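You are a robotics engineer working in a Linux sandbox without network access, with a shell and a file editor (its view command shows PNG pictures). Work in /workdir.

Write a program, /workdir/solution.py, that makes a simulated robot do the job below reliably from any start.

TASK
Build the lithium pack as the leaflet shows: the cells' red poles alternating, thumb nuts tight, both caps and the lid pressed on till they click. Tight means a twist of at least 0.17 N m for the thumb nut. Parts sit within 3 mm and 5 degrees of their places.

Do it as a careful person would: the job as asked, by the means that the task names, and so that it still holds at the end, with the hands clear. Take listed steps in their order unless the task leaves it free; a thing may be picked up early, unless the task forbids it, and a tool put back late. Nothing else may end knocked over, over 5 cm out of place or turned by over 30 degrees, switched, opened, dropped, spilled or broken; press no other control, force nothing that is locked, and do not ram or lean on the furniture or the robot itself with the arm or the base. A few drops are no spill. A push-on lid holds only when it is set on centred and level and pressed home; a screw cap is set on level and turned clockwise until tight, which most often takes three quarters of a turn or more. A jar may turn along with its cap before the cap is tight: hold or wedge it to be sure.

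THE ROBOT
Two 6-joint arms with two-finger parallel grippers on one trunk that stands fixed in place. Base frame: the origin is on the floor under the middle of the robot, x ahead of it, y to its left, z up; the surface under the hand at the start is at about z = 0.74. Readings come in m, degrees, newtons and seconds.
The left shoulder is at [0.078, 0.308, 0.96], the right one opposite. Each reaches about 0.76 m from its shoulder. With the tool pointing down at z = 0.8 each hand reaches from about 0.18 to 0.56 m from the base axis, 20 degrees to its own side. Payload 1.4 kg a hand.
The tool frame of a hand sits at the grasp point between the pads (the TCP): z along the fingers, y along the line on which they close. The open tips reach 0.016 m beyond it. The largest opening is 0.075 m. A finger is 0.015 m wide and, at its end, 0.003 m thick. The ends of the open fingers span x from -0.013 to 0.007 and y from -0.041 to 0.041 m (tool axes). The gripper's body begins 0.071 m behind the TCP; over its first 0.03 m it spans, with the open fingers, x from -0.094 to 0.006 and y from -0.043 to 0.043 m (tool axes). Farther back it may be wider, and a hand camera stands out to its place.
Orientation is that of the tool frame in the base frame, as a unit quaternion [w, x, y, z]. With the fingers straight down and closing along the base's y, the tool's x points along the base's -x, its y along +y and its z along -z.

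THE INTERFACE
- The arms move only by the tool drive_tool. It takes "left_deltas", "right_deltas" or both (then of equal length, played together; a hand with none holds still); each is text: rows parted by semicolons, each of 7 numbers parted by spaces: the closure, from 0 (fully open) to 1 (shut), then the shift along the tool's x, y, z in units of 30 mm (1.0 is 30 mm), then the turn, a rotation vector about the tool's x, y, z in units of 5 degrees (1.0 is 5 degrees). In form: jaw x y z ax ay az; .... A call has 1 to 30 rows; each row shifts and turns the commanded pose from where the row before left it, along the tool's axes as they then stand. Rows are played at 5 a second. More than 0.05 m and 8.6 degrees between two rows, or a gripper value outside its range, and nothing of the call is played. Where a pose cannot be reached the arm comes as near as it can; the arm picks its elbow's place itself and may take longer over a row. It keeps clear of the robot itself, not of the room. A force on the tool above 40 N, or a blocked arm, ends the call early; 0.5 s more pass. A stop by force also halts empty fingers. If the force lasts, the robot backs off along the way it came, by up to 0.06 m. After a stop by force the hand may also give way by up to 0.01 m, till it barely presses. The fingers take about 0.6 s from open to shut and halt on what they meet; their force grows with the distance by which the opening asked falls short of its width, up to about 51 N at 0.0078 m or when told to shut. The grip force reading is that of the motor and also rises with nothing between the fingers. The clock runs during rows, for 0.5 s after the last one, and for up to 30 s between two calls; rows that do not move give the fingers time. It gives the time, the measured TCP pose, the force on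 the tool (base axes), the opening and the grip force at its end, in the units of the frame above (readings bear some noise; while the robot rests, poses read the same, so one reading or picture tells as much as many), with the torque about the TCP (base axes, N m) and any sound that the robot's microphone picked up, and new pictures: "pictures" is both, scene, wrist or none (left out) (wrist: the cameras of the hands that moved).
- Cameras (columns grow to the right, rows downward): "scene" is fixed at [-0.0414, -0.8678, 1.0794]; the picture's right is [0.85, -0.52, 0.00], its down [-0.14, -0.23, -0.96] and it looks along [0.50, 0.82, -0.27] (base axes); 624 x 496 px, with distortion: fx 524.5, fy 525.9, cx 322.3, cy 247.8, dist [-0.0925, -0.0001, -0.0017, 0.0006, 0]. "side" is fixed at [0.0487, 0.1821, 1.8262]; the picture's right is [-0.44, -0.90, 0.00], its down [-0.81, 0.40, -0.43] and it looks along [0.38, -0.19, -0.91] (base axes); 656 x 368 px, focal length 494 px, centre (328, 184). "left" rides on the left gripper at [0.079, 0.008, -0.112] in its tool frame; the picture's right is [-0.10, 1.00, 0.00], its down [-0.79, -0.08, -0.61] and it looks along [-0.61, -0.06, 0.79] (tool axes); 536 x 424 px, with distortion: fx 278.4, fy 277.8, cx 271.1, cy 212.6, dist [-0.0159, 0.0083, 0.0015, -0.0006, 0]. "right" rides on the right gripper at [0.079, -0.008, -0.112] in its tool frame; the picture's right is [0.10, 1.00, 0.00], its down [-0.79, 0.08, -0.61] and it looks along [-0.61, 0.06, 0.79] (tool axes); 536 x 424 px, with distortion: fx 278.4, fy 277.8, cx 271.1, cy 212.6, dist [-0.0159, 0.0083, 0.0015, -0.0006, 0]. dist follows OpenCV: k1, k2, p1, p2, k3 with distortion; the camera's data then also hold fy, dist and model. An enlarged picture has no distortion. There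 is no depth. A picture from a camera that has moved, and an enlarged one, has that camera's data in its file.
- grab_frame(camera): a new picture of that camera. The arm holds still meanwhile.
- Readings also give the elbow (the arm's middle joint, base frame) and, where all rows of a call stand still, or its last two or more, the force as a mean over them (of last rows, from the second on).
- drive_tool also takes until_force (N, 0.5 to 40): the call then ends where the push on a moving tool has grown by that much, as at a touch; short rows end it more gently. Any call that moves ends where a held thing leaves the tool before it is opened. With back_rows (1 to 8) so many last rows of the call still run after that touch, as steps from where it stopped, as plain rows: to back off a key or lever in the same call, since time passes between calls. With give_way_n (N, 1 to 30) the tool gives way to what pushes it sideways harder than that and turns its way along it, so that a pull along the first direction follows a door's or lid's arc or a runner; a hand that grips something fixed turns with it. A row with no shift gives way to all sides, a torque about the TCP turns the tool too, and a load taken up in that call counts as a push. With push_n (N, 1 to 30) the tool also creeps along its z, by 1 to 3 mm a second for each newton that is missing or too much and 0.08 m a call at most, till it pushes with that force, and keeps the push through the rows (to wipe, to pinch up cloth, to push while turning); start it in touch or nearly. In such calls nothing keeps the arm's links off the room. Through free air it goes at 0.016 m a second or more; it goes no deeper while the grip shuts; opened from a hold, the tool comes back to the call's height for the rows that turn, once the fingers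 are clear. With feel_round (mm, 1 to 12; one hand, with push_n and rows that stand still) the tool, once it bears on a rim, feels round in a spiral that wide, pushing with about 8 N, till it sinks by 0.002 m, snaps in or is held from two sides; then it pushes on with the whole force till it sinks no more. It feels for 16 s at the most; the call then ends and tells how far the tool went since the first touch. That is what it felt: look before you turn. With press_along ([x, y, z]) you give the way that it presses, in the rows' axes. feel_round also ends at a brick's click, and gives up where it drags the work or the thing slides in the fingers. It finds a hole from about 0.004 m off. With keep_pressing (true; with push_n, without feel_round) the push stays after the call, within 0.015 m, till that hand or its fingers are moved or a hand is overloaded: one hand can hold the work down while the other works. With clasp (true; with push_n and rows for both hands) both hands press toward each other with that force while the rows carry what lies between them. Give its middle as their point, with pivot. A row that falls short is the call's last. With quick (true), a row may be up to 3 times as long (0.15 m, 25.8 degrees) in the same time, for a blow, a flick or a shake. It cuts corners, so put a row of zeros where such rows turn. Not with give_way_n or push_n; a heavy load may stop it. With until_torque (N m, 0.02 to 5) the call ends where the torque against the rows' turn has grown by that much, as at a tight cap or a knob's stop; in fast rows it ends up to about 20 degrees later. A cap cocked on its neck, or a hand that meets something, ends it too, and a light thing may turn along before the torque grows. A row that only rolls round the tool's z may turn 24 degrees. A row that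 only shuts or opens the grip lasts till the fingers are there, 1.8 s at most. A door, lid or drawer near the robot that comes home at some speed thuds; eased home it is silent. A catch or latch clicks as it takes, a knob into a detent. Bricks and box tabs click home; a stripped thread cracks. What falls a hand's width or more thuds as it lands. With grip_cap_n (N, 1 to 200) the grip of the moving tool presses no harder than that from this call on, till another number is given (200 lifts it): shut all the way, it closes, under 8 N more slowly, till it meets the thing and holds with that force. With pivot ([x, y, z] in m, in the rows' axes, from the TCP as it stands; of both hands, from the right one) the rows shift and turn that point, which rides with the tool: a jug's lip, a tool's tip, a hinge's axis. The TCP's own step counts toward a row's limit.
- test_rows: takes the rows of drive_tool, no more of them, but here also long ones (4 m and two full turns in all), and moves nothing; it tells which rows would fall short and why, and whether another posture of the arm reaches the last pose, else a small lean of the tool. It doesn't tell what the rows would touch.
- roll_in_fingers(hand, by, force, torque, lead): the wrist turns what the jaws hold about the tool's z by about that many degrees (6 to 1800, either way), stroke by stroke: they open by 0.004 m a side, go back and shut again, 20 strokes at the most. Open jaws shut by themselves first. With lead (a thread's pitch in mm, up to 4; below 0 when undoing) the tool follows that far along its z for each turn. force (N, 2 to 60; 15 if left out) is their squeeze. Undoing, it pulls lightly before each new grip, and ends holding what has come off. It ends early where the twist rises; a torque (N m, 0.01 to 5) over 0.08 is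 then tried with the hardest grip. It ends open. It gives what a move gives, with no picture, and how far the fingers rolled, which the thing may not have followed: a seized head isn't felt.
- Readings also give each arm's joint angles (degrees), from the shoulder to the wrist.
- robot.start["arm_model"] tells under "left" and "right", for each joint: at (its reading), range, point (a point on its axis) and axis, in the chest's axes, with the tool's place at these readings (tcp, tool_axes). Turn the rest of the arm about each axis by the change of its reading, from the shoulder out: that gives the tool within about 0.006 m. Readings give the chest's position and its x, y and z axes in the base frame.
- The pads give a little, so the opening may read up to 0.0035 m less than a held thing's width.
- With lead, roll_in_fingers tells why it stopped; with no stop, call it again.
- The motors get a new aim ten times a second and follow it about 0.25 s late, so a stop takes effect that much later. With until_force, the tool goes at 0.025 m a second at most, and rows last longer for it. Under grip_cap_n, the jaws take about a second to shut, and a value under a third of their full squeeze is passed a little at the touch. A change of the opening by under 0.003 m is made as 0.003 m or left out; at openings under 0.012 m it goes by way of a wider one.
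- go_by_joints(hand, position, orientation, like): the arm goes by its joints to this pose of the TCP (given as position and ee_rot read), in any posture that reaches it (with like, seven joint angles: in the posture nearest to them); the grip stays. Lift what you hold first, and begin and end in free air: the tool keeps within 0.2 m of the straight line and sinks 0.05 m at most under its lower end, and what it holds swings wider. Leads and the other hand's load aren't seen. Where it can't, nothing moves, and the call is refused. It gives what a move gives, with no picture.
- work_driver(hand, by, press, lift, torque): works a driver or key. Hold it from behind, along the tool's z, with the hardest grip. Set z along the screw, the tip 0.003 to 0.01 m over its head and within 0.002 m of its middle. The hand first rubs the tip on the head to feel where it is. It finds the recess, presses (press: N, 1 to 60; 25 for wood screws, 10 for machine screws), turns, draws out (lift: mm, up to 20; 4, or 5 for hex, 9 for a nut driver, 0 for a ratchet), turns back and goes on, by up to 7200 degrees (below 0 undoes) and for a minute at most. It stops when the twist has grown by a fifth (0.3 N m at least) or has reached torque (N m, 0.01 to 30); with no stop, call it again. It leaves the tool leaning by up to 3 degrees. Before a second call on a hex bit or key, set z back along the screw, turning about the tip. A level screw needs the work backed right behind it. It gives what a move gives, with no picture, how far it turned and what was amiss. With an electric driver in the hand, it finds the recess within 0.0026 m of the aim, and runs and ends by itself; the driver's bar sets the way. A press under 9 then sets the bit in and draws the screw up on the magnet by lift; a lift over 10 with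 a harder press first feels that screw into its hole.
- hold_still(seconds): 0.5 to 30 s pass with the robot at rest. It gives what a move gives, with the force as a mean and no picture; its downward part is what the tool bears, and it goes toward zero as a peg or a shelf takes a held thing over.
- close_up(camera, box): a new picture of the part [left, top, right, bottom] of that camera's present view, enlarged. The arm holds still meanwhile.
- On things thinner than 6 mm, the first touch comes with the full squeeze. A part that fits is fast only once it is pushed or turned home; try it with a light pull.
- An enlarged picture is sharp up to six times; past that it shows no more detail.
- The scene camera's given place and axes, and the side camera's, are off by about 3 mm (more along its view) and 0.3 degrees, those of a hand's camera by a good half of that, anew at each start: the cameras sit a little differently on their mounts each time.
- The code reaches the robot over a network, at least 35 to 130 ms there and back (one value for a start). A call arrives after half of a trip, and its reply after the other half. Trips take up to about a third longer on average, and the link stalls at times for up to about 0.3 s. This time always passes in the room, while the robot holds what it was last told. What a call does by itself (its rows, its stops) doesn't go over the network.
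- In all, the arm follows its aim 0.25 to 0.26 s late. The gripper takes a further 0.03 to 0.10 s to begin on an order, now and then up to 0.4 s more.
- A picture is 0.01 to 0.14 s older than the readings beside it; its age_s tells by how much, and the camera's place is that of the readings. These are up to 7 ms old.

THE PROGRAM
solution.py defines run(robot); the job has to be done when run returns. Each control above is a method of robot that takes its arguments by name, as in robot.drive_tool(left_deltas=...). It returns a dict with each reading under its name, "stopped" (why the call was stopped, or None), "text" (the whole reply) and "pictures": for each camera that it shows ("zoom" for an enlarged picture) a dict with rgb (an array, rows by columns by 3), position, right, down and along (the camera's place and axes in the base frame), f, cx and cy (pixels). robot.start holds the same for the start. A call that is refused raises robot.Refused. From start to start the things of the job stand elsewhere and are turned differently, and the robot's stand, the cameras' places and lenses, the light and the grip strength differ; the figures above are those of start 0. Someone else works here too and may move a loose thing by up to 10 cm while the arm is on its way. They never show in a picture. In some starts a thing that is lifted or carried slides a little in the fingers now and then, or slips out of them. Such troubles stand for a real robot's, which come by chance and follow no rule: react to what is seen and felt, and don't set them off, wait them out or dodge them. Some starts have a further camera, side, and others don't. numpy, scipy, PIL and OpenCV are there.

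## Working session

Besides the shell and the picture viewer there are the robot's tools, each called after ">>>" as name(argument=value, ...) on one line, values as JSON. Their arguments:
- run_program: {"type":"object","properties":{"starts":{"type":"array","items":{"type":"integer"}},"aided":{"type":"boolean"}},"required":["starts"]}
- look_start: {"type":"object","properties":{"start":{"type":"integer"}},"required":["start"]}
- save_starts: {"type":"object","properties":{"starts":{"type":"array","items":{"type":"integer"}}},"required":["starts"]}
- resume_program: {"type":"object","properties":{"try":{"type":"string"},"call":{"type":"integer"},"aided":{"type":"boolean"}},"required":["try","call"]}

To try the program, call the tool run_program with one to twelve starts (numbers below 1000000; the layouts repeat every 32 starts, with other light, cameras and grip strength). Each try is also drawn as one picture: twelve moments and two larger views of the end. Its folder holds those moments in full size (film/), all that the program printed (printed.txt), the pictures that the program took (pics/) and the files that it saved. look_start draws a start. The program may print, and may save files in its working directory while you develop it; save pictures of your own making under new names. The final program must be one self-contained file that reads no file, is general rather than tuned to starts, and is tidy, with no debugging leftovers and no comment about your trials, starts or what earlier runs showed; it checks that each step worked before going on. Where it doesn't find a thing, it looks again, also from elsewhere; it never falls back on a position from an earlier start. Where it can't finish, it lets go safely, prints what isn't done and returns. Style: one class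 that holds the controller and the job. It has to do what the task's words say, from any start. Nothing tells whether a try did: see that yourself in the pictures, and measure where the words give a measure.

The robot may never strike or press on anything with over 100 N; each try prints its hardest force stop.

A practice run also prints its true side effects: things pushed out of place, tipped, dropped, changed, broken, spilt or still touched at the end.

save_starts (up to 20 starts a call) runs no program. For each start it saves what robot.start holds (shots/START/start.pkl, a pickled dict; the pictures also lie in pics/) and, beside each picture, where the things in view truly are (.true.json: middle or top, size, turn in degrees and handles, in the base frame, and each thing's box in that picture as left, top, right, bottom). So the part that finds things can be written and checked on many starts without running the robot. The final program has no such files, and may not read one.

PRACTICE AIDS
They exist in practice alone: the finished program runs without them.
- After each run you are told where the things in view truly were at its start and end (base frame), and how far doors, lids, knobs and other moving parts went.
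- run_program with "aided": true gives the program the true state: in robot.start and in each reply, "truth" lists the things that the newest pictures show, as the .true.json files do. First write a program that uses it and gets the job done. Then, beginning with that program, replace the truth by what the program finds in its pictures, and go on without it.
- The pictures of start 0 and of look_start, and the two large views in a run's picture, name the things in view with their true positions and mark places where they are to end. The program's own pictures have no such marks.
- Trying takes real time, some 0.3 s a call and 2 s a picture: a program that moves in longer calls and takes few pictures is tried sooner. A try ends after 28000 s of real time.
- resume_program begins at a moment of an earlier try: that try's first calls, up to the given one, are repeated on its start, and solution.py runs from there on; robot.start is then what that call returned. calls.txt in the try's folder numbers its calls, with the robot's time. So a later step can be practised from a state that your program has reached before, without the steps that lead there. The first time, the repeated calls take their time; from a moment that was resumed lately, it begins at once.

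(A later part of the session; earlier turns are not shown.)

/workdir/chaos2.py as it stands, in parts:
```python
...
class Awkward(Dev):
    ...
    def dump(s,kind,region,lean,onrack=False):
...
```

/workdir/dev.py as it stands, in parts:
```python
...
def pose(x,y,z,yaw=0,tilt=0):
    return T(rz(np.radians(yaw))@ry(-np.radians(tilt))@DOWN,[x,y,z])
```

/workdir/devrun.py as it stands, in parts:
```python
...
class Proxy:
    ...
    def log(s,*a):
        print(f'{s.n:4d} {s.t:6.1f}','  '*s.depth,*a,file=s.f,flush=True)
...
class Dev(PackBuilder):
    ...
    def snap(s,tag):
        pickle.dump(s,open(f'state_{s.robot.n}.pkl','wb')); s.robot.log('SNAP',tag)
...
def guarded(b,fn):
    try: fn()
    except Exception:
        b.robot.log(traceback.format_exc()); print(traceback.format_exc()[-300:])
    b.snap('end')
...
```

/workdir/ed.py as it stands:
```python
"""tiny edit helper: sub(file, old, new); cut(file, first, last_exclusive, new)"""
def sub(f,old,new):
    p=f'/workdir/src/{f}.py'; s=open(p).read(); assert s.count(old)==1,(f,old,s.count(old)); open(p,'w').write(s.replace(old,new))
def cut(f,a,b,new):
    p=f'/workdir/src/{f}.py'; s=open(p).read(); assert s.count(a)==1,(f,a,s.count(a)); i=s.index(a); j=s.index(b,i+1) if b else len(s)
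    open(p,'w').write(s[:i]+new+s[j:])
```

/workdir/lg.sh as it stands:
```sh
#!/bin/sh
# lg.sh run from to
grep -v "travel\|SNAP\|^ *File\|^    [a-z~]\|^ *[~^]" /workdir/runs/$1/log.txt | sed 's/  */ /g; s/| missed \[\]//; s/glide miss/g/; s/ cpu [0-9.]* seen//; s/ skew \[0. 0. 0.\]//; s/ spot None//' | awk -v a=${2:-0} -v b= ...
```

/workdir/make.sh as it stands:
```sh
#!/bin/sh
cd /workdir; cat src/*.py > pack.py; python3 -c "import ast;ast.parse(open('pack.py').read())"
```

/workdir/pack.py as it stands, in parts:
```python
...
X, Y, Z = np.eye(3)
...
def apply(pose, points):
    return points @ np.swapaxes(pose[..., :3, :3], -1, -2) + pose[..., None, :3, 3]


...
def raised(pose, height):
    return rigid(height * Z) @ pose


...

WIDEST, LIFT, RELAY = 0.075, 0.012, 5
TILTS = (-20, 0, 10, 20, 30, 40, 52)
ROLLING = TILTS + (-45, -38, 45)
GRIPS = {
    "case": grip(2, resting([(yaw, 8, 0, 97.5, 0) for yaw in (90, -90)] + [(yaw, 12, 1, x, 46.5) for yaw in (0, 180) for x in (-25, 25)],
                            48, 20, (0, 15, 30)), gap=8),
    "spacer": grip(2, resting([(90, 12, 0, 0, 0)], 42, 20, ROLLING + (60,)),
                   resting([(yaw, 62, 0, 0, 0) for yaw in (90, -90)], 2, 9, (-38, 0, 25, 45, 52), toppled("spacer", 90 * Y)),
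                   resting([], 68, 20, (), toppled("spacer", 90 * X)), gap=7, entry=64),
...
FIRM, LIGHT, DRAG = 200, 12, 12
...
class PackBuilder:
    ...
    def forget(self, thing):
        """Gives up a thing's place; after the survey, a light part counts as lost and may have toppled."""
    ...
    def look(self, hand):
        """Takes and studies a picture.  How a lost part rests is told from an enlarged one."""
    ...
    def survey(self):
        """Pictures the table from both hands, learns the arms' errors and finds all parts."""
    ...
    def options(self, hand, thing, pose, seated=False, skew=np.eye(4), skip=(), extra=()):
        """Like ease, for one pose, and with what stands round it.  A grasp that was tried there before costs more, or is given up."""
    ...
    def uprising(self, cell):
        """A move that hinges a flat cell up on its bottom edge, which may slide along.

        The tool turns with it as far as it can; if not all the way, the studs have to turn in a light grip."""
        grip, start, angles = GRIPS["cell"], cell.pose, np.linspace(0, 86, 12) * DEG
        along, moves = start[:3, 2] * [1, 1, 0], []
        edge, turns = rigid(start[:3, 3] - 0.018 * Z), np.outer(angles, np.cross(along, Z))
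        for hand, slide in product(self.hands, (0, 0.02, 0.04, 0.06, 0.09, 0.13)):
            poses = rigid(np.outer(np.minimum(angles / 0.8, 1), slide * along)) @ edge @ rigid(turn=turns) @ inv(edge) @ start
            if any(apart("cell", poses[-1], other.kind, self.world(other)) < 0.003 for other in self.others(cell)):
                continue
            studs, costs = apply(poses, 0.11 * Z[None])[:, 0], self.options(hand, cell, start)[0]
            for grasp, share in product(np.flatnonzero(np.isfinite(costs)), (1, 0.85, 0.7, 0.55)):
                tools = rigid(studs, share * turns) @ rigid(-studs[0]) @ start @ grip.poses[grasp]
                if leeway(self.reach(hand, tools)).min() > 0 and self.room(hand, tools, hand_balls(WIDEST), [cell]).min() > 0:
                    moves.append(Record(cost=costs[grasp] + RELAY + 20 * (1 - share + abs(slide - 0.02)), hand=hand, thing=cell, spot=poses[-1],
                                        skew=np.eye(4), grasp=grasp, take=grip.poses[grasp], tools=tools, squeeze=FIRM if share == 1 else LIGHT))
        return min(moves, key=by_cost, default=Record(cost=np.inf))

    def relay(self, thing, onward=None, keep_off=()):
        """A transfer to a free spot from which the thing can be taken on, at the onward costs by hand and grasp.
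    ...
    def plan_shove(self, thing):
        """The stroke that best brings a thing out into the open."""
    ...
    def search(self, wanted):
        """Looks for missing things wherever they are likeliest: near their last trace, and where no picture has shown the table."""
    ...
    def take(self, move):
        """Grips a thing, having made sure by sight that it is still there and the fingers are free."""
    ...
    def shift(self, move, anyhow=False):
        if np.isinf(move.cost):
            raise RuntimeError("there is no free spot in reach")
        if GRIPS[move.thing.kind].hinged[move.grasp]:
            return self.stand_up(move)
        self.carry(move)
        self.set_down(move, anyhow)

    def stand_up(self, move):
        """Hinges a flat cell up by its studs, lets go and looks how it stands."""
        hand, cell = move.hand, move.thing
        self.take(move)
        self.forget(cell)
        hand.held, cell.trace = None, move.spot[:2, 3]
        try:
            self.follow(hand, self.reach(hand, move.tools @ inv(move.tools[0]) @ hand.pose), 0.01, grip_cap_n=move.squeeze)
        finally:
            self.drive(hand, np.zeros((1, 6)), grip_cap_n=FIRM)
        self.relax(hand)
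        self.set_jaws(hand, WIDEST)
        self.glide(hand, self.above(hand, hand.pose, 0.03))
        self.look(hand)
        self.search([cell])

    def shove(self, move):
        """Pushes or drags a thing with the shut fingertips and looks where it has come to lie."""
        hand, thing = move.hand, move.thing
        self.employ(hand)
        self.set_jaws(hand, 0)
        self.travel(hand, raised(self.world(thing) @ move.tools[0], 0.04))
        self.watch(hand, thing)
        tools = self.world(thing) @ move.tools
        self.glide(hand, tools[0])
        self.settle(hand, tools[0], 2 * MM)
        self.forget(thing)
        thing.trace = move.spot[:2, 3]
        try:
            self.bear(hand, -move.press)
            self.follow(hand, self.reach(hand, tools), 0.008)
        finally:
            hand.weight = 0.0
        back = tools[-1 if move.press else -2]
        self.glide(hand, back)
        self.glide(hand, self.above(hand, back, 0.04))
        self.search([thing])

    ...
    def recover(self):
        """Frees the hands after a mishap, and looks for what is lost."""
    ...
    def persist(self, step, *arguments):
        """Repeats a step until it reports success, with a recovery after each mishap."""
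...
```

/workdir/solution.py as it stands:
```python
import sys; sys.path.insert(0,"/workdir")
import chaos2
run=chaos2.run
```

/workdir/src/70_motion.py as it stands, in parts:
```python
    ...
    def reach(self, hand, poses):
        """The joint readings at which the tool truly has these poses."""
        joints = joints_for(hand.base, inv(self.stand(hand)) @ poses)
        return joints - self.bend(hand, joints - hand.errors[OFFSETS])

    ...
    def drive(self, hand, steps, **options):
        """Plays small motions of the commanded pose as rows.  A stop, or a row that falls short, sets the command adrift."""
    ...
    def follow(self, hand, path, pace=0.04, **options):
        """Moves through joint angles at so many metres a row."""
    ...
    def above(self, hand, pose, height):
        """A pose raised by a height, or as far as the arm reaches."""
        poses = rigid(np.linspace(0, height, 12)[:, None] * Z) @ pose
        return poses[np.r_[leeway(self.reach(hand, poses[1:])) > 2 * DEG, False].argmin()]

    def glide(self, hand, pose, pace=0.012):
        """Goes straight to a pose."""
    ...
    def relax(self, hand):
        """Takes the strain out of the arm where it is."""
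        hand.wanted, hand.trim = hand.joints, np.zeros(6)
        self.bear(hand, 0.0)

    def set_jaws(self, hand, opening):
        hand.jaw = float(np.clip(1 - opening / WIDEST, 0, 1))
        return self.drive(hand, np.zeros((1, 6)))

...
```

```bash
cd /workdir; cat chaos2.py; cat t116.py; diff -r src_v8 src | head -150
```

```text
"""practice only: lays parts into awkward places, to exercise the recovery"""
from devrun import *
class Awkward(Dev):
    only=None
    def loose(s,kind=None):
        if s.only and kind==s.only.kind: return [t for t in super().loose(kind) if t not in s.spare]
        return super().loose(kind)
    def dump(s,kind,region,lean,onrack=False):
        best=None
        for part in s.loose(kind):
            takes,skew=s.takes(part)
            for hand,take in zip(s.hands,takes):
                for g in np.argsort(take.min(0))[:3]:
                    if not take.min(0)[g]<4.5 or GRIPS[kind].hanging[g] or abs(skew-np.eye(4)).max()>0: continue
                    for _ in range(300):
                        x,y,yaw=region()
                        pose=planar(x,y,TABLE,yaw)@rigid(turn=lean*DEG*Y)
                        low=apply(pose,box_points(BOXES[kind]))[:,2].min()
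                        pose=raised(pose,TABLE-low+(0.025 if onrack else 0.006))
                        flat=planar(x,y,TABLE,yaw)@(planar(0.07,0)@toppled(kind,90*Y) if kind=='cell' and lean else np.eye(4))
                        if any(apart(kind,p,t.kind,s.world(t))<0.008 for p in(pose,flat) for t in s.others(part) if not(onrack and t is s.rack)): continue
                        tool=pose@GRIPS[kind].poses[g]
                        if leeway(s.reach(hand,np.array([tool,raised(tool,0.05)]))).min()>5*DEG and s.room(hand,np.array([tool,raised(tool,0.05)]),hand_balls(0.06 if kind=='cell' else 0.032),[part]).min()>0.001:
                            turn=take[:,g].argmin()
                            move=Record(cost=take.min(0)[g],hand=hand,thing=part,spot=None,skew=skew,grasp=g,take=GRIPS[kind].turns[turn]@GRIPS[kind].poses[g],tool=tool)
                            if not best or move.cost<best.cost: best=move
                            break
            if best and best.cost<2: break
        if not best: s.robot.log('NODUMP',kind); return None
        hand,part=best.hand,best.thing
        s.carry(best); s.travel(hand,raised(best.tool,0.04)); s.glide(hand,best.tool); s.relax(hand)
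        s.set_jaws(hand,0.06 if kind=='cell' else 0.032); s.forget(part); hand.held=None
        s.glide(hand,s.above(hand,hand.pose,0.05)); s.look(hand); s.search([part])
        s.robot.log('RESTS',part.name,part.known,part.pose[:3,3]/MM,'axis',part.pose[:3,2])
        return part
    def tighten(s,hand,seat):
        s.swing(hand,seat.part,s.tool_at(hand,hand.wanted),1,100,until_torque=TIGHT); s.release(hand,s.case); seat.fast=True
    def build(s):
        k=int(os.getcwd().split('_start')[-1]); u=np.random.default_rng(k+int(os.path.basename(os.getcwd())[:3])*1000).uniform
        s.survey(); s.search(s.things); s.persist(s.bring_case)
        for seat in s.seats[:3]: s.persist(s.fill,seat)
        edge=s.table[1,0]-0.38; rack=s.rack.pose.copy()
        def on_rack():
            yaw=u(-1,1); return (*(rack[:2,3]+u(-0.02,0.02,2)-0.07*np.array([np.cos(yaw),np.sin(yaw)])),yaw)
        def near_flat():
            yaw=np.pi+u(-1.5,1.5); return (u(0.2,0.22)-0.07*np.cos(yaw),u(-0.4,0.4),yaw)
        def far_flat():
            yaw=u(-1,1); return (u(0.47,0.53),u(-0.4,0.4),yaw)
        def near_up(): return (u(0.184,0.188),u(-0.4,0.4),np.pi*(u()<0.5))
        def nut_near(): return (u(0.18,0.19),u(-0.4,0.4),u(-3,3))
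        def nut_behind():
            c=s.case.pose; side=np.sign(c[0,1]); p=apply(c,np.array([[u(-0.06,0.06),side*0.075,0]]))[0]; return (p[0],p[1],u(-3,3))
        def far_away(): return (u(0.34,0.42),u(-0.4,0.4),u(-0.6,0.6))
        near=edge<0.17
        plans=[('cell',on_rack,35,True),('cell',near_up,0,False) if near else ('cell',far_away,35,False),('nut',nut_near if near else nut_behind,50,False),('cell',far_away,35,False),('cell',on_rack,35,True)]
        def rescue(part):
            if not part.known: return s.search([part])
            if part.pose[2,2]>0.9 and np.min(s.takes(part)[0])<4.9: return True
            move=s.relay(part)
            if np.isfinite(move.cost): return s.shift(move)
            s.forget(part); s.search([part])
            if part.known and np.isinf(s.relay(part).cost):
                move=s.plan_shove(part)
                if np.isinf(move.cost): raise KeyError('no shove')
                s.shove(move)
        for kind,region,lean,onrack in plans:
            if s.robot.n>400: break
            try:
                s.robot.log('SCENE',region.__name__); part=s.dump(kind,region,lean,onrack)
                if part: s.persist(lambda:s.snap('rescue') or rescue(part)); s.robot.log('FILLED',part.name,'rack',s.rack.pose[:2,3]/MM,rack[:2,3]/MM)
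            except (RuntimeError,KeyError) as e:
                s.robot.log('GIVEUP',e); print('gave up',region.__name__); s.persist(lambda:s.recover() or True)
        s.persist(s.clear_hands)
def run(robot):
    b=Awkward(Proxy(robot)); guarded(b,b.build)
from off import *; from devrun import *
import re
F=[]
for run in sys.argv[1:]:
    L=open(f'runs/{run}/log.txt').read().split('\n')
    for i,l in enumerate(L):
        if ' stand_up [' in l:
            j=i+1; n=None; opened=False; jaw=None
            while j<len(L) and 'SNAP' not in L[j]:
                if 'jaws 0.0 ->' in L[j]: jaw=L[j].split()[-2]
                if 'jaws 75.0' in L[j] and jaw: opened=True
                if opened and n is None and ' look ' in L[j]: n=int(L[j].split()[0])
                j+=1
            if n is None or j==len(L): continue
            b=pickle.load(open(f'runs/{run}/state_{int(L[j].split()[0])}.pkl','rb')); name=re.search(r'cell \d',l).group(0)
            t=[t for t in b.things if t.name==name][0]
            b0=pickle.load(open(f'runs/{run}/state_{max(k for k in (int(f[6:-4]) for f in os.listdir("runs/"+run) if f.startswith("state_")) if k<=int(l.split()[0]))}.pkl','rb')); t0=[t for t in b0.things if t.name==name][0]
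            while not os.path.exists(f'runs/{run}/looks/{n:04d}.pkl') or os.path.exists(f'runs/{run}/looks/{n-1:04d}.pkl'): n-=1
            b1,v=replay(run,n); h=v.hand; ax=t0.pose[:3,2]; tip=apply(h.pose,np.array([[0,0,0.01]]))[0]
            spot=np.array(eval(l.split('spot ')[1][:-1]))
            up=t.known and t.pose[2,2]>0.9
            print(run,n,re.search(r'g\d+ cost \S+ \d*',l).group(0),'UP  ' if up else 'flat','tooltilt %.0f'%(np.arccos(-h.pose[2,2])/DEG),'tip-spot along %.0f z %.0f'%((tip[:2]-spot)@ax[:2]/MM,tip[2]/MM-740-30),'slide %.0f'%((spot-t0.pose[:2,3])@ax[:2]/MM),'moved %.0f'%((t.pose-t0.pose)[:3,3]@ax/MM),'flip %.0f'%(t.pose[:3,2]@ax))
            im=v.raw[:300].copy(); cv2.putText(im,f'{run[4:]} {n} {"UP" if up else "flat"}',(5,290),0,0.8,(255,0,255),2); F.append(cv2.resize(im,None,fx=0.58,fy=0.58))
sheet(F,6,'tmp/a.png')
diff -r src_v8/10_head.py src/10_head.py
8c8
< from itertools import product
---
> from itertools import islice, product
diff -r src_v8/35_job.py src/35_job.py
59,60c59,61
<     """A far cell that faces the arm is lifted by its studs.  Lying flat, it is too wide for the fingers, which hinge it up by them."""
<     yield resting([(yaw, STUD_SPAN, 5, 0, 0) for yaw in (0, 180)], 105.5, 12, (40, 52, 60))
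---
>     """A cell whose sides are out of reach is lifted by its studs.  Lying flat, it is too wide for the fingers, which hinge it up by them."""
>     for cost, tilts in ((5, (40, 52, 60)), (10, (-20, 0, 20))):
>         yield resting([(yaw, STUD_SPAN, cost, 0, 0) for yaw in (0, 180)], 105.5, 12, tilts)
63c64
<         yield resting([(yaw, 36, 1, 0, 0) for yaw in (90, -90)], 53, 27, (0, 25), on_edge)
---
>         yield resting([(yaw, 36, 1, 0, 0) for yaw in (90, -90)], 53, 27, (0, 25, 50), on_edge)
93a95,96
> # Newtons: the squeeze of the fingers, and their push on a thing that they drag.
> FIRM, LIGHT, DRAG = 200, 12, 12
diff -r src_v8/70_motion.py src/70_motion.py
31c31
<                 if options:
---
>                 if "until_torque" in options:
diff -r src_v8/75_plan.py src/75_plan.py
23c23
<         """Like ease, for one pose, and with what stands round it.  A grasp that was tried there before costs more."""
---
>         """Like ease, for one pose, and with what stands round it.  A grasp that was tried there before costs more, or is given up."""
33c33
<                 costs[turn, grasp] += np.where(gaps > (0 if seated else 2 * MM),
---
>                 costs[turn, grasp] += np.where(gaps > 0 if seated else (gaps > 2 * MM) & (tries < 3),
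68c68,69
<     def on_table(self, kind, poses):
---
>     def overhang(self, kind, poses):
>         """How far a kind sticks out of the usable table top."""
70c71
<         return ((middle - abs(edges).sum(-1) > self.table[0]) & (middle + abs(edges).sum(-1) < self.table[1])).all(-1)
---
>         return (abs(middle - self.table.mean(0)) + abs(edges).sum(-1) - np.ptp(self.table, axis=0) / 2).max(-1)
77c78
<         spots = spots[self.on_table(thing.kind, spots)]
---
>         spots = spots[self.overhang(thing.kind, spots) < 0]
83c84,86
<         """A move that hinges a flat cell up on its bottom edge, which may slide along.  The tool turns with it as far as it can."""
---
>         """A move that hinges a flat cell up on its bottom edge, which may slide along.
> 
>         The tool turns with it as far as it can; if not all the way, the studs have to turn in a light grip."""
89c92,93
<             crowding = sum(apart("cell", poses[-1], other.kind, self.world(other)) < 0.003 for other in self.others(cell))
---
>             if any(apart("cell", poses[-1], other.kind, self.world(other)) < 0.003 for other in self.others(cell)):
>                 continue
94,95c98,99
<                     moves.append(Record(cost=costs[grasp] + RELAY + 20 * (crowding + 1 - share + abs(slide - 0.02)), hand=hand, thing=cell,
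<                                         spot=poses[-1], skew=np.eye(4), grasp=grasp, take=grip.poses[grasp], tools=tools))
---
>                     moves.append(Record(cost=costs[grasp] + RELAY + 20 * (1 - share + abs(slide - 0.02)), hand=hand, thing=cell, spot=poses[-1],
>                                         skew=np.eye(4), grasp=grasp, take=grip.poses[grasp], tools=tools, squeeze=FIRM if share == 1 else LIGHT))
125,133c129,141
<     def plan_shove(self, thing):
<         """A push with the shut fingertips that brings a thing out into the open.  It swings away from the line of the push."""
<         start, dice, balls = self.world(thing), self.dice, hand_balls(0)
<         middle, edges = footprint(thing.kind, start)
<         sides = edges.T[np.argsort(-norm(edges, axis=0))[:2]]
<         out, along = np.moveaxis(dice.choice([sides, -sides, sides[::-1], -sides[::-1]], 4000), 1, 0)
<         aside, slant, length, yaw, tilt = dice.uniform((-0.8, -0.5, 0.03, -np.pi, -0.3), (0.8, 0.5, 0.13, np.pi, 0.7), (4000, 5)).T[..., None]
<         lines = planar(*(middle + out + aside * along).T[..., None], TABLE + 0.006, np.arctan2(-out[:, 1:], -out[:, :1]) + slant)
<         ahead, abeam = (inv(lines) @ np.r_[middle, 0, 1]).T[:2, 0, :, None]
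---
>     def strokes(self, thing, count):
>         """Random strokes of the shut fingertips that push a thing's side, or press on a flat one and drag it.
> 
>         The thing swings away from the line of the stroke."""
>         start, dice, (low, high) = self.world(thing), self.dice, BOUNDS[thing.kind]
>         middle, edges = apply(start, (low + high)[None] / 2)[0], (start[:3, :3] * (high - low) / 2).T
>         *sides, up = edges[abs(start[2, :3]).argsort()]
>         out, along = np.moveaxis(dice.choice(np.multiply.outer((1, -1), [sides, sides[::-1]]).reshape(4, 2, 3), count), 1, 0)
>         inset, aside, slant, length, yaw, tilt = dice.uniform((0, -0.8, -0.7, 0.03, -np.pi, -0.65), (1, 0.8, 0.7, 0.13, np.pi, 0.85), (count, 6)).T[..., None]
>         drag = (inset < 0.5) & (2 * norm(up) < norm(sides, axis=1).min())
>         x, y, z = (middle + out * np.where(drag, 2.8 * inset - 0.7, 1) + aside * along + abs(up[2]) * np.where(drag, Z, -Z)).T[..., None]
>         lines = planar(x, y, np.maximum(z, TABLE) + 0.006 * ~drag, np.arctan2(-out[:, 1:2], -out[:, :1]) + slant)
>         ahead, abeam = (inv(lines) @ np.r_[middle, 1]).T[:2, 0, :, None]
135,137c143,152
<         swings = 2 * np.arctan(np.tan(bearing / 2) * np.exp(ways * lever / (lever**2 + 0.3 * np.square(edges).sum()))) - bearing
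<         poses = lines @ planar(ways, 0, 0, swings) @ inv(lines) @ start
<         tools = lines @ planar(ways * (1 + 0.02 / length) - 0.014, 0, 0, yaw + 0 * ways) @ rigid(turn=-tilt[..., None] * Y) @ DOWN @ rigid(-0.016 * Z)
---
>         swings = 2 * np.arctan(np.tan(bearing / 2) * np.exp(ways * lever / (lever**2 + 0.3 * np.square(sides).sum()))) - bearing
>         tips = planar(ways * (1 + 0.02 / length) - 0.014 * ~drag, 0, 0, yaw + 0 * ways)
>         return Record(poses=lines @ planar(ways, 0, 0, swings) @ inv(lines) @ start, drag=drag[:, 0],
>                       tools=lines @ tips @ rigid(turn=-tilt[..., None] * Y) @ DOWN @ rigid(-0.016 * Z),
>                       doubt=(3 * drag + 4 * slant**2 * ~drag + swings[:, -1:]**2)[:, 0])
> 
>     def plan_shove(self, thing):
>         """The stroke that best brings a thing out into the open."""
>         strokes, balls, moves = self.strokes(thing, 15000), hand_balls(0), []
>         poses, ways = strokes.poses, np.concatenate([raised(strokes.tools[:, :1], 0.04), strokes.tools], 1)
139c154,155
<         fair = (gaps >= np.minimum(0.01, gaps[..., :1] - MM)).all((0, 2)) & self.on_table(thing.kind, poses[:, -1]) & (abs(swings[:, -1]) < 1)
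---
>         overhang = self.overhang(thing.kind, poses)
>         fair = (gaps >= np.minimum(0.01, gaps[..., :1] - MM)).all((0, 2)) & (overhang[:, -1] < np.maximum(0, overhang[:, 0] - 0.015))
141,146c157,163
<         costs = 40 * abs(tops[:, 0] - 0.42) - 30 * np.minimum(gaps[..., -1], 0.09).min(0) + dice.uniform(0, 2, 4000)
<         moves = []
<         for k, hand in product(np.flatnonzero(fair)[costs[fair].argsort()], self.hands):
<             way = np.r_[raised(tools[k, :1], 0.04), tools[k]]
<             if (len(moves) < 40 and leeway(self.reach(hand, way)).min() > 3 * DEG and self.room(hand, way[:2], balls).min() > 2 * MM
<                     and self.room(hand, way, balls, [thing]).min() > 2 * MM):
---
>         costs = 40 * abs(tops[:, 0] - 0.42) - 30 * np.minimum(gaps[..., -1], 0.09).min(0) + strokes.doubt + self.dice.uniform(0, 2, len(poses))
>         for hand in self.hands:
>             good = np.flatnonzero(fair)[costs[fair].argsort()]
>             good = good[leeway(self.reach(hand, ways[good])).min(1) > 3 * DEG] if len(good) else good
>             clear = (k for k in good if self.room(hand, raised(ways[k, :2], 0.004 * strokes.drag[k]), balls).min() > 2 * MM
>                      and self.room(hand, ways[k], balls, [thing]).min() > 2 * MM)
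>             for k in islice(clear, 20):
148c165,166
<                 moves.append(Record(cost=costs[k] + np.mean(ends), hand=hand, thing=thing, spot=poses[k, -1], tools=inv(start) @ tools[k]))
---
>                 moves.append(Record(cost=costs[k] + np.mean(ends), hand=hand, thing=thing, spot=poses[k, -1], press=DRAG * strokes.drag[k],
>                                     tools=inv(self.world(thing)) @ strokes.tools[k]))
164c182
<                 moves.append(Record(cost=3 * tilt + 20 * abs(along) + self.dice.uniform(), hand=hand, thing=lid, spot=spot,
---
>                 moves.append(Record(cost=3 * tilt + 20 * abs(along) + self.dice.uniform(), hand=hand, thing=lid, spot=spot, press=0,
230c248
<         fitting = self.on_table("case", poses) & steps.any(1)
---
>         fitting = (self.overhang("case", poses) < 0) & steps.any(1)
diff -r src_v8/80_job.py src/80_job.py
279c279,282
<         self.follow(hand, self.reach(hand, move.tools @ inv(move.tools[0]) @ hand.pose), 0.01)
---
>         try:
>             self.follow(hand, self.reach(hand, move.tools @ inv(move.tools[0]) @ hand.pose), 0.01, grip_cap_n=move.squeeze)
>         finally:
>             self.drive(hand, np.zeros((1, 6)), grip_cap_n=FIRM)
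287c290
<         """Pushes a thing with the shut fingertips and looks where it has come to lie."""
---
>         """Pushes or drags a thing with the shut fingertips and looks where it has come to lie."""
298,300c301,308
<         self.follow(hand, self.reach(hand, tools), 0.008)
```

```bash
cd /workdir; cp -r src src_v9; cat > e201.py <<'EOF'
from ed import *
sub('75_plan','''        """A move that hinges a flat cell up on its bottom edge, which may slide along.
''','''        """A move that draws a flat cell up by its studs until it hangs from them; its bottom edge may slide along.
''')
sub('75_plan','''            studs, costs = apply(poses, 0.11 * Z[None])[:, 0], self.options(hand, cell, start)[0]
''','''            studs, costs = apply(poses, 0.11 * Z[None])[:, 0] + np.outer(angles / angles[-1], HANG * Z), self.options(hand, cell, start)[0]
''')
sub('35_job','''WIDEST, LIFT, RELAY = 0.075, 0.012, 5
''','''WIDEST, LIFT, HANG, RELAY = 0.075, 0.012, 0.015, 5
''')
cut('80_job','    def stand_up(self, move):','    def shove(self, move):','''    def stand_up(self, move):
        """Draws a flat cell up by its studs, sets it on its bottom and looks how it stands."""
        hand, cell = move.hand, move.thing
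        self.take(move)
        self.forget(cell)
        tools = move.tools @ inv(move.tools[0]) @ hand.pose
        hand.held, hand.weight, cell.trace = None, GRIPS["cell"].weight, move.spot[:2, 3]
        try:
            self.follow(hand, self.reach(hand, tools), 0.01, grip_cap_n=move.squeeze)
            self.glide(hand, raised(tools[-1], -HANG - 0.004), 0.005)
        finally:
            self.drive(hand, np.zeros((1, 6)), grip_cap_n=FIRM)
            self.relax(hand)
        self.set_jaws(hand, WIDEST)
        self.glide(hand, self.above(hand, hand.pose, 0.03))
        self.look(hand)
        self.search([cell])

''')
EOF
python3 e201.py; ./make.sh
cat > chaos3.py <<'EOF'
"""practice only: lays cells flat and stands them up again"""
from chaos2 import *
class Flat(Awkward):
    def build(s):
        k=int(os.getcwd().split('_start')[-1]); u=np.random.default_rng(k+int(os.path.basename(os.getcwd())[:3])*1000).uniform
        s.survey(); s.search(s.things)
        def anywhere():
            yaw=u(-3.1,3.1); return (u(0.27,0.42)-0.07*np.cos(yaw),u(-0.4,0.4),yaw)
        def rescue(part):
            if not part.known: return s.search([part])
            if part.pose[2,2]>0.9: return True
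            move=s.relay(part)
            if np.isfinite(move.cost): return s.shift(move)
            s.forget(part); s.search([part])
            if part.known and np.isinf(s.relay(part).cost):
                move=s.plan_shove(part)
                if np.isinf(move.cost): raise KeyError('no shove')
                s.shove(move)
        for _ in range(6):
            if s.robot.n>260: break
            try:
                s.robot.log('SCENE'); part=s.dump('cell',anywhere,35,False)
                if part: s.persist(lambda:s.snap('rescue') or s.robot.n>330 or rescue(part)); s.robot.log('FILLED',part.name)
            except (RuntimeError,KeyError) as e:
                s.robot.log('GIVEUP',e); print('gave up'); s.persist(lambda:s.recover() or True)
        s.snap('end')
def run(robot):
    b=Flat(Proxy(robot)); guarded(b,b.build)
EOF
printf 'import sys; sys.path.insert(0,"/workdir")\nimport chaos3\nrun=chaos3.run\n' > solution.py; python3 -c "import chaos3"
```

```text
(no output)
```

>>> run_program(starts=[1,4,10,19], aided=true)

```text
start 1: the program ran to its end; ended at 505 s after 310 calls; force stops 0; side effects: none; picture: runs/045_start1/film.png
truly, at the start (base frame, m): cell case middle [0.284, 0.125, 0.774], turned 180.0 degrees; lithium cell middle [0.244, -0.002, 0.798], turned -102.0 degrees; lithium cell middle [0.223, 0.246, 0.798], turned 171.0 degrees; lithium cell middle [0.285, 0.439, 0.798], turned 52.0 degrees; lithium cell middle [0.461, 0.119, 0.798], turned -127.0 degrees; air spacer middle [0.491, 0.404, 0.779], turned -111.0 degrees; air spacer middle [0.471, 0.352, 0.779], turned -111.0 degrees; air spacer middle [0.452, 0.301, 0.779], turned -111.0 degrees; bus bar middle [0.286, -0.232, 0.747], turned 93.0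 degrees; bus bar middle [0.214, -0.129, 0.747], turned 112.0 degrees; bus bar middle [0.225, -0.386, 0.747], turned 169.0 degrees; thumb nut middle [0.527, -0.006, 0.752], turned -96.0 degrees; thumb nut middle [0.52, -0.209, 0.752], turned 101.0 degrees; thumb nut middle [0.281, -0.308, 0.752], turned 80.0 degrees; thumb nut middle [0.386, 0.026, 0.752], turned -173.0 degrees; thumb nut middle [0.455, -0.104, 0.752], turned 110.0 degrees
truly, at the end (base frame, m): cell case middle [0.284, 0.125, 0.774], turned 180.0 degrees; lithium cell middle [0.244, -0.002, 0.798], turned -102.0 degrees; lithium cell middle [0.364, 0.313, 0.798], turned -15.0 degrees; lithium cell middle [0.285, 0.439, 0.798], turned 52.0 degrees; lithium cell middle [0.461, 0.119, 0.798], turned -127.0 degrees; air spacer middle [0.492, 0.404, 0.779], turned -110.0 degrees; air spacer middle [0.474, 0.352, 0.779], turned -110.0 degrees; air spacer middle [0.478, 0.293, 0.779], turned -108.0 degrees; bus bar middle [0.286, -0.232, 0.747], turned 93.0 degrees; bus bar middle [0.214, -0.129, 0.747], turned 112.0 degrees; bus bar middle [0.225, -0.386, 0.747], turned 169.0 degrees; thumb nut middle [0.527, -0.006, 0.752], turned -96.0 degrees; thumb nut middle [0.52, -0.209, 0.752], turned 101.0 degrees; thumb nut middle [0.281, -0.308, 0.752], turned 80.0 degrees; thumb nut middle [0.386, 0.026, 0.752], turned -173.0 degrees; thumb nut middle [0.455, -0.104, 0.752], turned 110.0 degrees

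start 4: the program ran to its end; ended at 478 s after 309 calls; force stops 0; side effects: none; picture: runs/045_start4/film.png
truly, at the start (base frame, m): cell case middle [0.34, 0.124, 0.774], turned 70.0 degrees; lithium cell middle [0.457, 0.495, 0.798], turned -79.0 degrees; lithium cell middle [0.308, 0.318, 0.798], turned 81.0 degrees; lithium cell middle [0.206, 0.313, 0.798], turned 17.0 degrees; lithium cell middle [0.233, 0.504, 0.798], turned -110.0 degrees; air spacer middle [0.508, 0.409, 0.779], turned -91.0 degrees; air spacer middle [0.507, 0.354, 0.779], turned -91.0 degrees; air spacer middle [0.506, 0.299, 0.779], turned -91.0 degrees; bus bar middle [0.342, -0.136, 0.747], turned 106.0 degrees; bus bar middle [0.274, -0.342, 0.747], turned 121.0 degrees; bus bar middle [0.206, -0.175, 0.747], turned 94.0 degrees; thumb nut middle [0.236, -0.11, 0.752], turned 97.0 degrees; thumb nut middle [0.291, -0.202, 0.752], turned 111.0 degrees; thumb nut middle [0.362, -0.039, 0.752], turned -112.0 degrees; thumb nut middle [0.269, -0.043, 0.752], turned -66.0 degrees; thumb nut middle [0.183, -0.047, 0.752], turned -47.0 degrees
truly, at the end (base frame, m): cell case middle [0.34, 0.124, 0.774], turned 70.0 degrees; lithium cell middle [0.457, 0.495, 0.798], turned -79.0 degrees; lithium cell middle [0.334, 0.293, 0.798], turned 75.0 degrees; lithium cell middle [0.206, 0.313, 0.798], turned 17.0 degrees; lithium cell middle [0.233, 0.504, 0.798], turned -110.0 degrees; air spacer middle [0.512, 0.41, 0.779], turned -92.0 degrees; air spacer middle [0.51, 0.355, 0.779], turned -92.0 degrees; air spacer middle [0.508, 0.3, 0.779], turned -92.0 degrees; bus bar middle [0.342, -0.136, 0.747], turned 106.0 degrees; bus bar middle [0.274,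 -0.342, 0.747], turned 121.0 degrees; bus bar middle [0.206, -0.175, 0.747], turned 94.0 degrees; thumb nut middle [0.236, -0.11, 0.752], turned 97.0 degrees; thumb nut middle [0.291, -0.202, 0.752], turned 111.0 degrees; thumb nut middle [0.362, -0.039, 0.752], turned -112.0 degrees; thumb nut middle [0.269, -0.043, 0.752], turned -66.0 degrees; thumb nut middle [0.482, 0.015, 0.752], turned 172.0 degrees

start 10: the program ran to its end; ended at 450 s after 264 calls; force stops 0; side effects: none; picture: runs/045_start10/film.png
truly, at the start (base frame, m): cell case middle [0.39, -0.025, 0.774], turned -93.0 degrees; lithium cell middle [0.294, 0.143, 0.798], turned 141.0 degrees; lithium cell middle [0.219, 0.249, 0.798], turned 29.0 degrees; lithium cell middle [0.357, 0.402, 0.798], turned -86.0 degrees; lithium cell middle [0.245, 0.399, 0.798], turned 131.0 degrees; air spacer middle [0.426, 0.254, 0.779], turned -70.0 degrees; air spacer middle [0.445, 0.202, 0.779], turned -70.0 degrees; air spacer middle [0.464, 0.151, 0.779], turned -70.0 degrees; bus bar middle [0.328, -0.313, 0.747], turned -120.0 degrees; bus bar middle [0.294, -0.39, 0.747], turned 18.0 degrees; bus bar middle [0.211, -0.189, 0.747], turned -156.0 degrees; thumb nut middle [0.488, -0.035, 0.752], turned 95.0 degrees; thumb nut middle [0.272, -0.059, 0.752], turned 49.0 degrees; thumb nut middle [0.243, 0.0, 0.752], turned -105.0 degrees; thumb nut middle [0.215, -0.127, 0.752], turned 165.0 degrees; thumb nut middle [0.216, -0.465, 0.752], turned -109.0 degrees
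truly, at the end (base frame, m): cell case middle [0.39, -0.025, 0.774], turned -93.0 degrees; lithium cell middle [0.294, 0.143, 0.798], turned 141.0 degrees; lithium cell middle [0.246, 0.227, 0.798], turned 33.0 degrees; lithium cell middle [0.358, 0.406, 0.798], turned -83.0 degrees; lithium cell middle [0.245, 0.399, 0.798], turned 131.0 degrees; air spacer middle [0.426, 0.254, 0.779], turned -70.0 degrees; air spacer middle [0.445, 0.202, 0.779], turned -70.0 degrees; air spacer middle [0.464, 0.151, 0.779], turned -70.0 degrees; bus bar middle [0.328, -0.313, 0.747], turned -120.0 degrees; bus bar middle [0.294, -0.39, 0.747], turned 18.0 degrees; bus bar middle [0.211, -0.189, 0.747], turned -156.0 degrees; thumb nut middle [0.488, -0.035, 0.752], turned 95.0 degrees; thumb nut middle [0.272, -0.059, 0.752], turned 49.0 degrees; thumb nut middle [0.243, 0.0, 0.752], turned -105.0 degrees; thumb nut middle [0.215, -0.127, 0.752], turned 165.0 degrees; thumb nut middle [0.216, -0.465, 0.752], turned -109.0 degrees

start 19: the program ran to its end; ended at 567 s after 359 calls; force stops 0; side effects: pack cell1 on the floor; picture: runs/045_start19/film.png
truly, at the start (base frame, m): cell case middle [0.375, -0.011, 0.774], turned -100.0 degrees; lithium cell middle [0.542, 0.066, 0.798], turned 92.0 degrees; lithium cell middle [0.366, 0.27, 0.798], turned -5.0 degrees; lithium cell middle [0.576, 0.374, 0.798], turned -34.0 degrees; lithium cell middle [0.444, 0.437, 0.798], turned 41.0 degrees; air spacer middle [0.51, 0.273, 0.779], turned -85.0 degrees; air spacer middle [0.515, 0.219, 0.779], turned -85.0 degrees; air spacer middle [0.521, 0.164, 0.779], turned -85.0 degrees; bus bar middle [0.521, -0.18, 0.747], turned 82.0 degrees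; bus bar middle [0.356, -0.315, 0.747], turned -86.0 degrees; bus bar middle [0.44, -0.385, 0.747], turned -128.0 degrees; thumb nut middle [0.529, -0.088, 0.752], turned 123.0 degrees; thumb nut middle [0.362, -0.39, 0.752], turned -49.0 degrees; thumb nut middle [0.572, -0.169, 0.752], turned 153.0 degrees; thumb nut middle [0.373, -0.224, 0.752], turned 58.0 degrees; thumb nut middle [0.414, -0.176, 0.752], turned 132.0 degrees
truly, at the end (base frame, m): cell case middle [0.375, -0.011, 0.774], turned -100.0 degrees; lithium cell middle [0.542, 0.066, 0.798], turned 92.0 degrees; lithium cell middle [0.336, 0.142, 0.018], turned 171.0 degrees; lithium cell middle [0.576, 0.374, 0.798], turned -34.0 degrees; lithium cell middle [0.444, 0.437, 0.798], turned 41.0 degrees; air spacer middle [0.515, 0.273, 0.779], turned -83.0 degrees; air spacer middle [0.521, 0.218, 0.779], turned -84.0 degrees; air spacer middle [0.527, 0.163, 0.779], turned -84.0 degrees; bus bar middle [0.521, -0.18, 0.747], turned 82.0 degrees; bus bar middle [0.356, -0.315, 0.747], turned -86.0 degrees; bus bar middle [0.44, -0.385, 0.747], turned -128.0 degrees; thumb nut middle [0.529, -0.088, 0.752], turned 123.0 degrees; thumb nut middle [0.362, -0.39, 0.752], turned -49.0 degrees; thumb nut middle [0.572, -0.169, 0.752], turned 153.0 degrees; thumb nut middle [0.373, -0.224, 0.752], turned 58.0 degrees; thumb nut middle [0.414, -0.176, 0.752], turned 132.0 degrees
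```

```bash
cd /workdir; python3 t116.py 045_start1 045_start4 045_start10 045_start19; grep -h "SCENE\|RESTS\|FILLED\|GIVEUP\|NODUMP\|TROUBLE\|stand_up\|shove" runs/045_start19/log.txt | cut -c1-200
```

```text
045_start1 101 g84 cost 16.0 12 UP   tooltilt 49 tip-spot along 15 z 112 slide 2 moved 20 flip -0
045_start1 160 g84 cost 11.4 12 flat tooltilt 74 tip-spot along 13 z 116 slide 72 moved 207 flip 1
045_start1 225 g84 cost 15.3 12 UP   tooltilt 48 tip-spot along 15 z 115 slide 2 moved 12 flip -0
045_start1 305 g84 cost 15.2 12 UP   tooltilt 60 tip-spot along 13 z 114 slide 112 moved 126 flip -0
045_start4 78 g87 cost 8.3 200 UP   tooltilt 0 tip-spot along 7 z 132 slide 2 moved 35 flip -0
045_start4 131 g84 cost 12.4 12 UP   tooltilt 60 tip-spot along 16 z 116 slide 72 moved 84 flip 0
045_start4 203 g87 cost 10.5 200 UP   tooltilt 38 tip-spot along 6 z 107 slide 2 moved 31 flip -0
045_start4 305 g84 cost 11.4 12 UP   tooltilt 61 tip-spot along 12 z 114 slide 22 moved 34 flip -0
045_start10 137 g84 cost 15.2 12 UP   tooltilt 49 tip-spot along 19 z 114 slide 2 moved 21 flip -0
045_start10 223 g84 cost 10.2 12 UP   tooltilt 73 tip-spot along 12 z 112 slide 112 moved 123 flip -0
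045_start10 259 g84 cost 15.5 12 flat tooltilt 49 tip-spot along 17 z 115 slide 2 moved 45 flip 0
045_start19 67 g87 cost 7.6 200 UP   tooltilt 37 tip-spot along 8 z 97 slide 2 moved 34 flip -0
045_start19 103 g87 cost 7.6 200 UP   tooltilt 37 tip-spot along 9 z 112 slide 2 moved 21 flip 0
045_start19 156 g87 cost 9.4 200 UP   tooltilt 37 tip-spot along 10 z 112 slide 2 moved 24 flip 0
045_start19 210 g87 cost 9.9 200 UP   tooltilt 36 tip-spot along 10 z 102 slide 112 moved 150 flip -0
  34   71.1  SCENE
  52   94.4  RESTS cell 2 True [377.6 377.8 758. ] axis [-0.3 -0.9  0. ]
  52   94.4  stand_up [left cell 2 tilt -42 g87 cost 7.6 200 skew [0. 0. 0.] spot [0.377, 0.376]]
  68  116.3  FILLED cell 2
  68  116.3  SCENE
  86  137.0  RESTS cell 2 True [368.2 276.6 758.1] axis [-0.6 -0.8  0. ]
  86  137.0  stand_up [left cell 2 tilt -42 g87 cost 7.6 200 skew [0. 0. 0.] spot [0.367, 0.275]]
 107  164.8  FILLED cell 2
 107  164.8  SCENE
 124  186.7  RESTS cell 2 True [355.8 157.1 758.1] axis [-0.7  0.7  0. ]
 128  194.8  shove [left cell 2 cost 1.5 press 0 from [356.5 155.7 758. ] to [371.3 155.3 758. ] yaw 125 77]
 140  216.5  stand_up [left cell 2 tilt -42 g87 cost 9.4 200 skew [0. 0. 0.] spot [0.382, 0.167]]
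 160  241.3  FILLED cell 2
 160  241.3  SCENE
 177  260.9  RESTS cell 2 True [390.7 266.9 758. ] axis [-0.9  0.5 -0. ]
 181  268.1  shove [left cell 2 cost 1.7 press 0 from [390.9 267.1 758. ] to [385.7 172.4 758. ] yaw -123 -178]
 195  297.1  stand_up [left cell 2 tilt -42 g87 cost 9.9 200 skew [0. 0. 0.] spot [0.392, 0.273]]
 211  320.4  FILLED cell 2
 211  320.4  SCENE
 290  442.5  RESTS cell 2 False [342.1 201.8 749.6] axis [-0.3  0.4  0.8]
 359  566.6  FILLED cell 2
```

```bash
cd /workdir; ./lg.sh 045_start1 150 200 170 | head -70; echo; ./lg.sh 045_start10 250 270 170
```

```text
 150 254.4 look left cell2 case0  
 151 255.4 g [-0.4 -0.4 -0.2] [0.2 0.1 0.4] F [ 1.3 -0.6 -0.5] z 24.8
 152 255.4 look left cell2 case0  
 153 257.2 jaws 0.0 -> 54.8 50.4
 153 257.2 forget cell 2
 155 264.6 g [1.1 1.4 4. ] [-0.6 -0.2 0.3] F [ 0.2 -0.1 -1.1] z 117.9
 156 265.9 bear left 0
 158 267.8 jaws 75.0 -> 74.8 0.1
 159 269.2 g [-1.6 -1.4 -0.3] [ 0.3 -0.1 -0.3] F [-0.1 -0.8 -0.6] z 149.1
 161 269.2 forget cell 2
 161 269.2 look left spacer7 lid6 cell3 cell2 | missed ['cell 4'] 
 161 269.2 search cell 2
 161 269.2 take [left cell 2 tilt 90 g91 cost 25.9 spot [0.348, 0.256]]
 162 273.3 jaws 44.0 -> 43.8 0.0
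 164 278.3 look left nut17 nut16 nut15 nut13 spacer9 spacer8 spacer7 cell4 rack1 | missed ['cell 2'] 
 165 278.3 forget cell 2
 165 278.3 look left nut17 nut16 nut15 nut13 spacer9 spacer8 spacer7 cell4 rack1 | missed ['cell 2'] 
 165 278.3 forget cell 2
 165 278.3 TROUBLE the cell is not where it should be
 165 278.3 recover
 165 278.3 search cell 2
 165 278.3 look_at 
 167 282.3 jaws 75.0 -> 74.8 0.0
 168 282.3 look left nut16 nut13 spacer9 spacer8 spacer7 cell4 rack1 | missed ['cell 2'] 
 168 282.3 look_at 
 170 285.8 jaws 75.0 -> 74.8 0.1
 171 285.8 look left redcap19 nut15 nut13 spacer9 spacer8 spacer7 cell4 rack1 case0 | missed ['cell 2'] 
 171 285.8 look_at 
 173 289.5 jaws 75.0 -> 74.8 0.1
 175 289.5 forget cell 2
 175 289.5 look left spacer8 spacer7 cell4 rack1 case0 cell2  
 175 289.5 FILLED cell 2
 175 289.5 SCENE
 175 289.5 take [left cell 2 tilt 0 g1 cost 0.0]
 176 292.1 jaws 44.0 -> 43.8 0.0
 178 297.1 look left spacer8 cell5 cell4 cell2 rack1  
 178 297.1 line_up left cell 2 0.0015
 179 298.6 g [-0.5 0.9 0.1] [ 0. -0. -0.] F [4.3 0.5 1.1] z 122.1
 180 298.6 look left cell5 cell2 rack1  
 181 300.3 g [-0.3 0.9 0.5] [ 0. -0.1 -0. ] F [0.9 0. 3.1] z 89.5
 181 300.3 line_up left cell 2 0.0012
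 182 300.3 look left cell5 cell2  
 183 302.0 jaws 0.0 -> 35.8 50.1
 183 302.0 lift left 0.039
 184 303.6 g [ 0.2 -0.6 -2.9] [ 0.1 0.4 -0.1] F [ 0.5 1.1 -5.8] z 34.8
 185 303.6 look left cell5 cell2 rack1  in hand [ 0.3 0. 0.6 0. 0.2 -0. ]
 187 307.6 g [ 5.6 -1.7 0.1] [ 1. -0.7 -0.2] F [-0.3 0.2 -2.5] z 15.9
 187 307.6 bear left 0
 189 309.8 jaws 60.0 -> 60.0 0.8
 189 309.8 forget cell 2
 190 311.4 g [-1.4 0.2 0.1] [-0.3 0.3 0.3] F [-1.7 1.2 -1.5] z 137.4
 192 311.4 forget cell 2
 192 311.4 look left cell5 cell2  
 192 311.4 search cell 2
 192 311.4 RESTS cell 2 True [257.1 326.7 758. ] axis [ 0.6 -0.8 -0. ]
 192 311.4 forget cell 2
 192 311.4 search cell 2
 192 311.4 look_at 
 194 316.6 jaws 75.0 -> 74.8 0.1
 196 316.6 forget cell 2
 196 316.6 look left spacer9 spacer8 spacer7 cell5 rack1 cell2  
 196 316.6 shove [left cell 2 cost 3.8 press 0 from [257.5 326.6 758. ] to [189.6 333.2 758. ] yaw 120 156]
 197 322.2 jaws 0.0 -> 0.0 36.2
 199 324.4 look left spacer7 cell5 cell2 rack1  
 200 326.3 g [-0.9 -0.9 2.8] [-0.2 0.3 -0.1] F [-1.2 0.3 2.6] z 23.2
 200 326.3 forget cell 2
 200 326.3 bear left 

 250 426.2 g [ 0. 0.4 -0.5] [-0.1 -0. 0.1] F [-3.1 -0.8 2.7] z 24.3
 250 426.2 line_up left cell 2 0.0012
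 251 426.2 look left spacer8 cell2 rack1  
 252 427.9 jaws 0.0 -> 54.9 53.9
 252 427.9 forget cell 2
 254 434.6 g [2.7 0.2 6.4] [ 0. -1.1 -0.3] F [-0.6 0.3 0.8] z 121.0
 255 435.9 bear left 0
 257 437.8 jaws 75.0 -> 74.8 0.1
 258 439.1 g [-1.1 1.8 -0.7] [-0.1 0. 0.5] F [-0.3 0.3 -1.7] z 151.2
 260 439.1 forget cell 2
 260 439.1 look left spacer9 spacer8 spacer7 cell5 cell4 cell3 cell2  
 260 439.1 search cell 2
 260 439.1 forget cell 2
 260 439.1 search cell 2
 260 439.1 look_at 
 262 448.9 jaws 75.0 -> 74.8 0.1
 264 448.9 forget cell 2
 264 448.9 look left spacer9 spacer8 spacer7 cell3 rack1 cell2  
 264 448.9 FILLED cell 2
```

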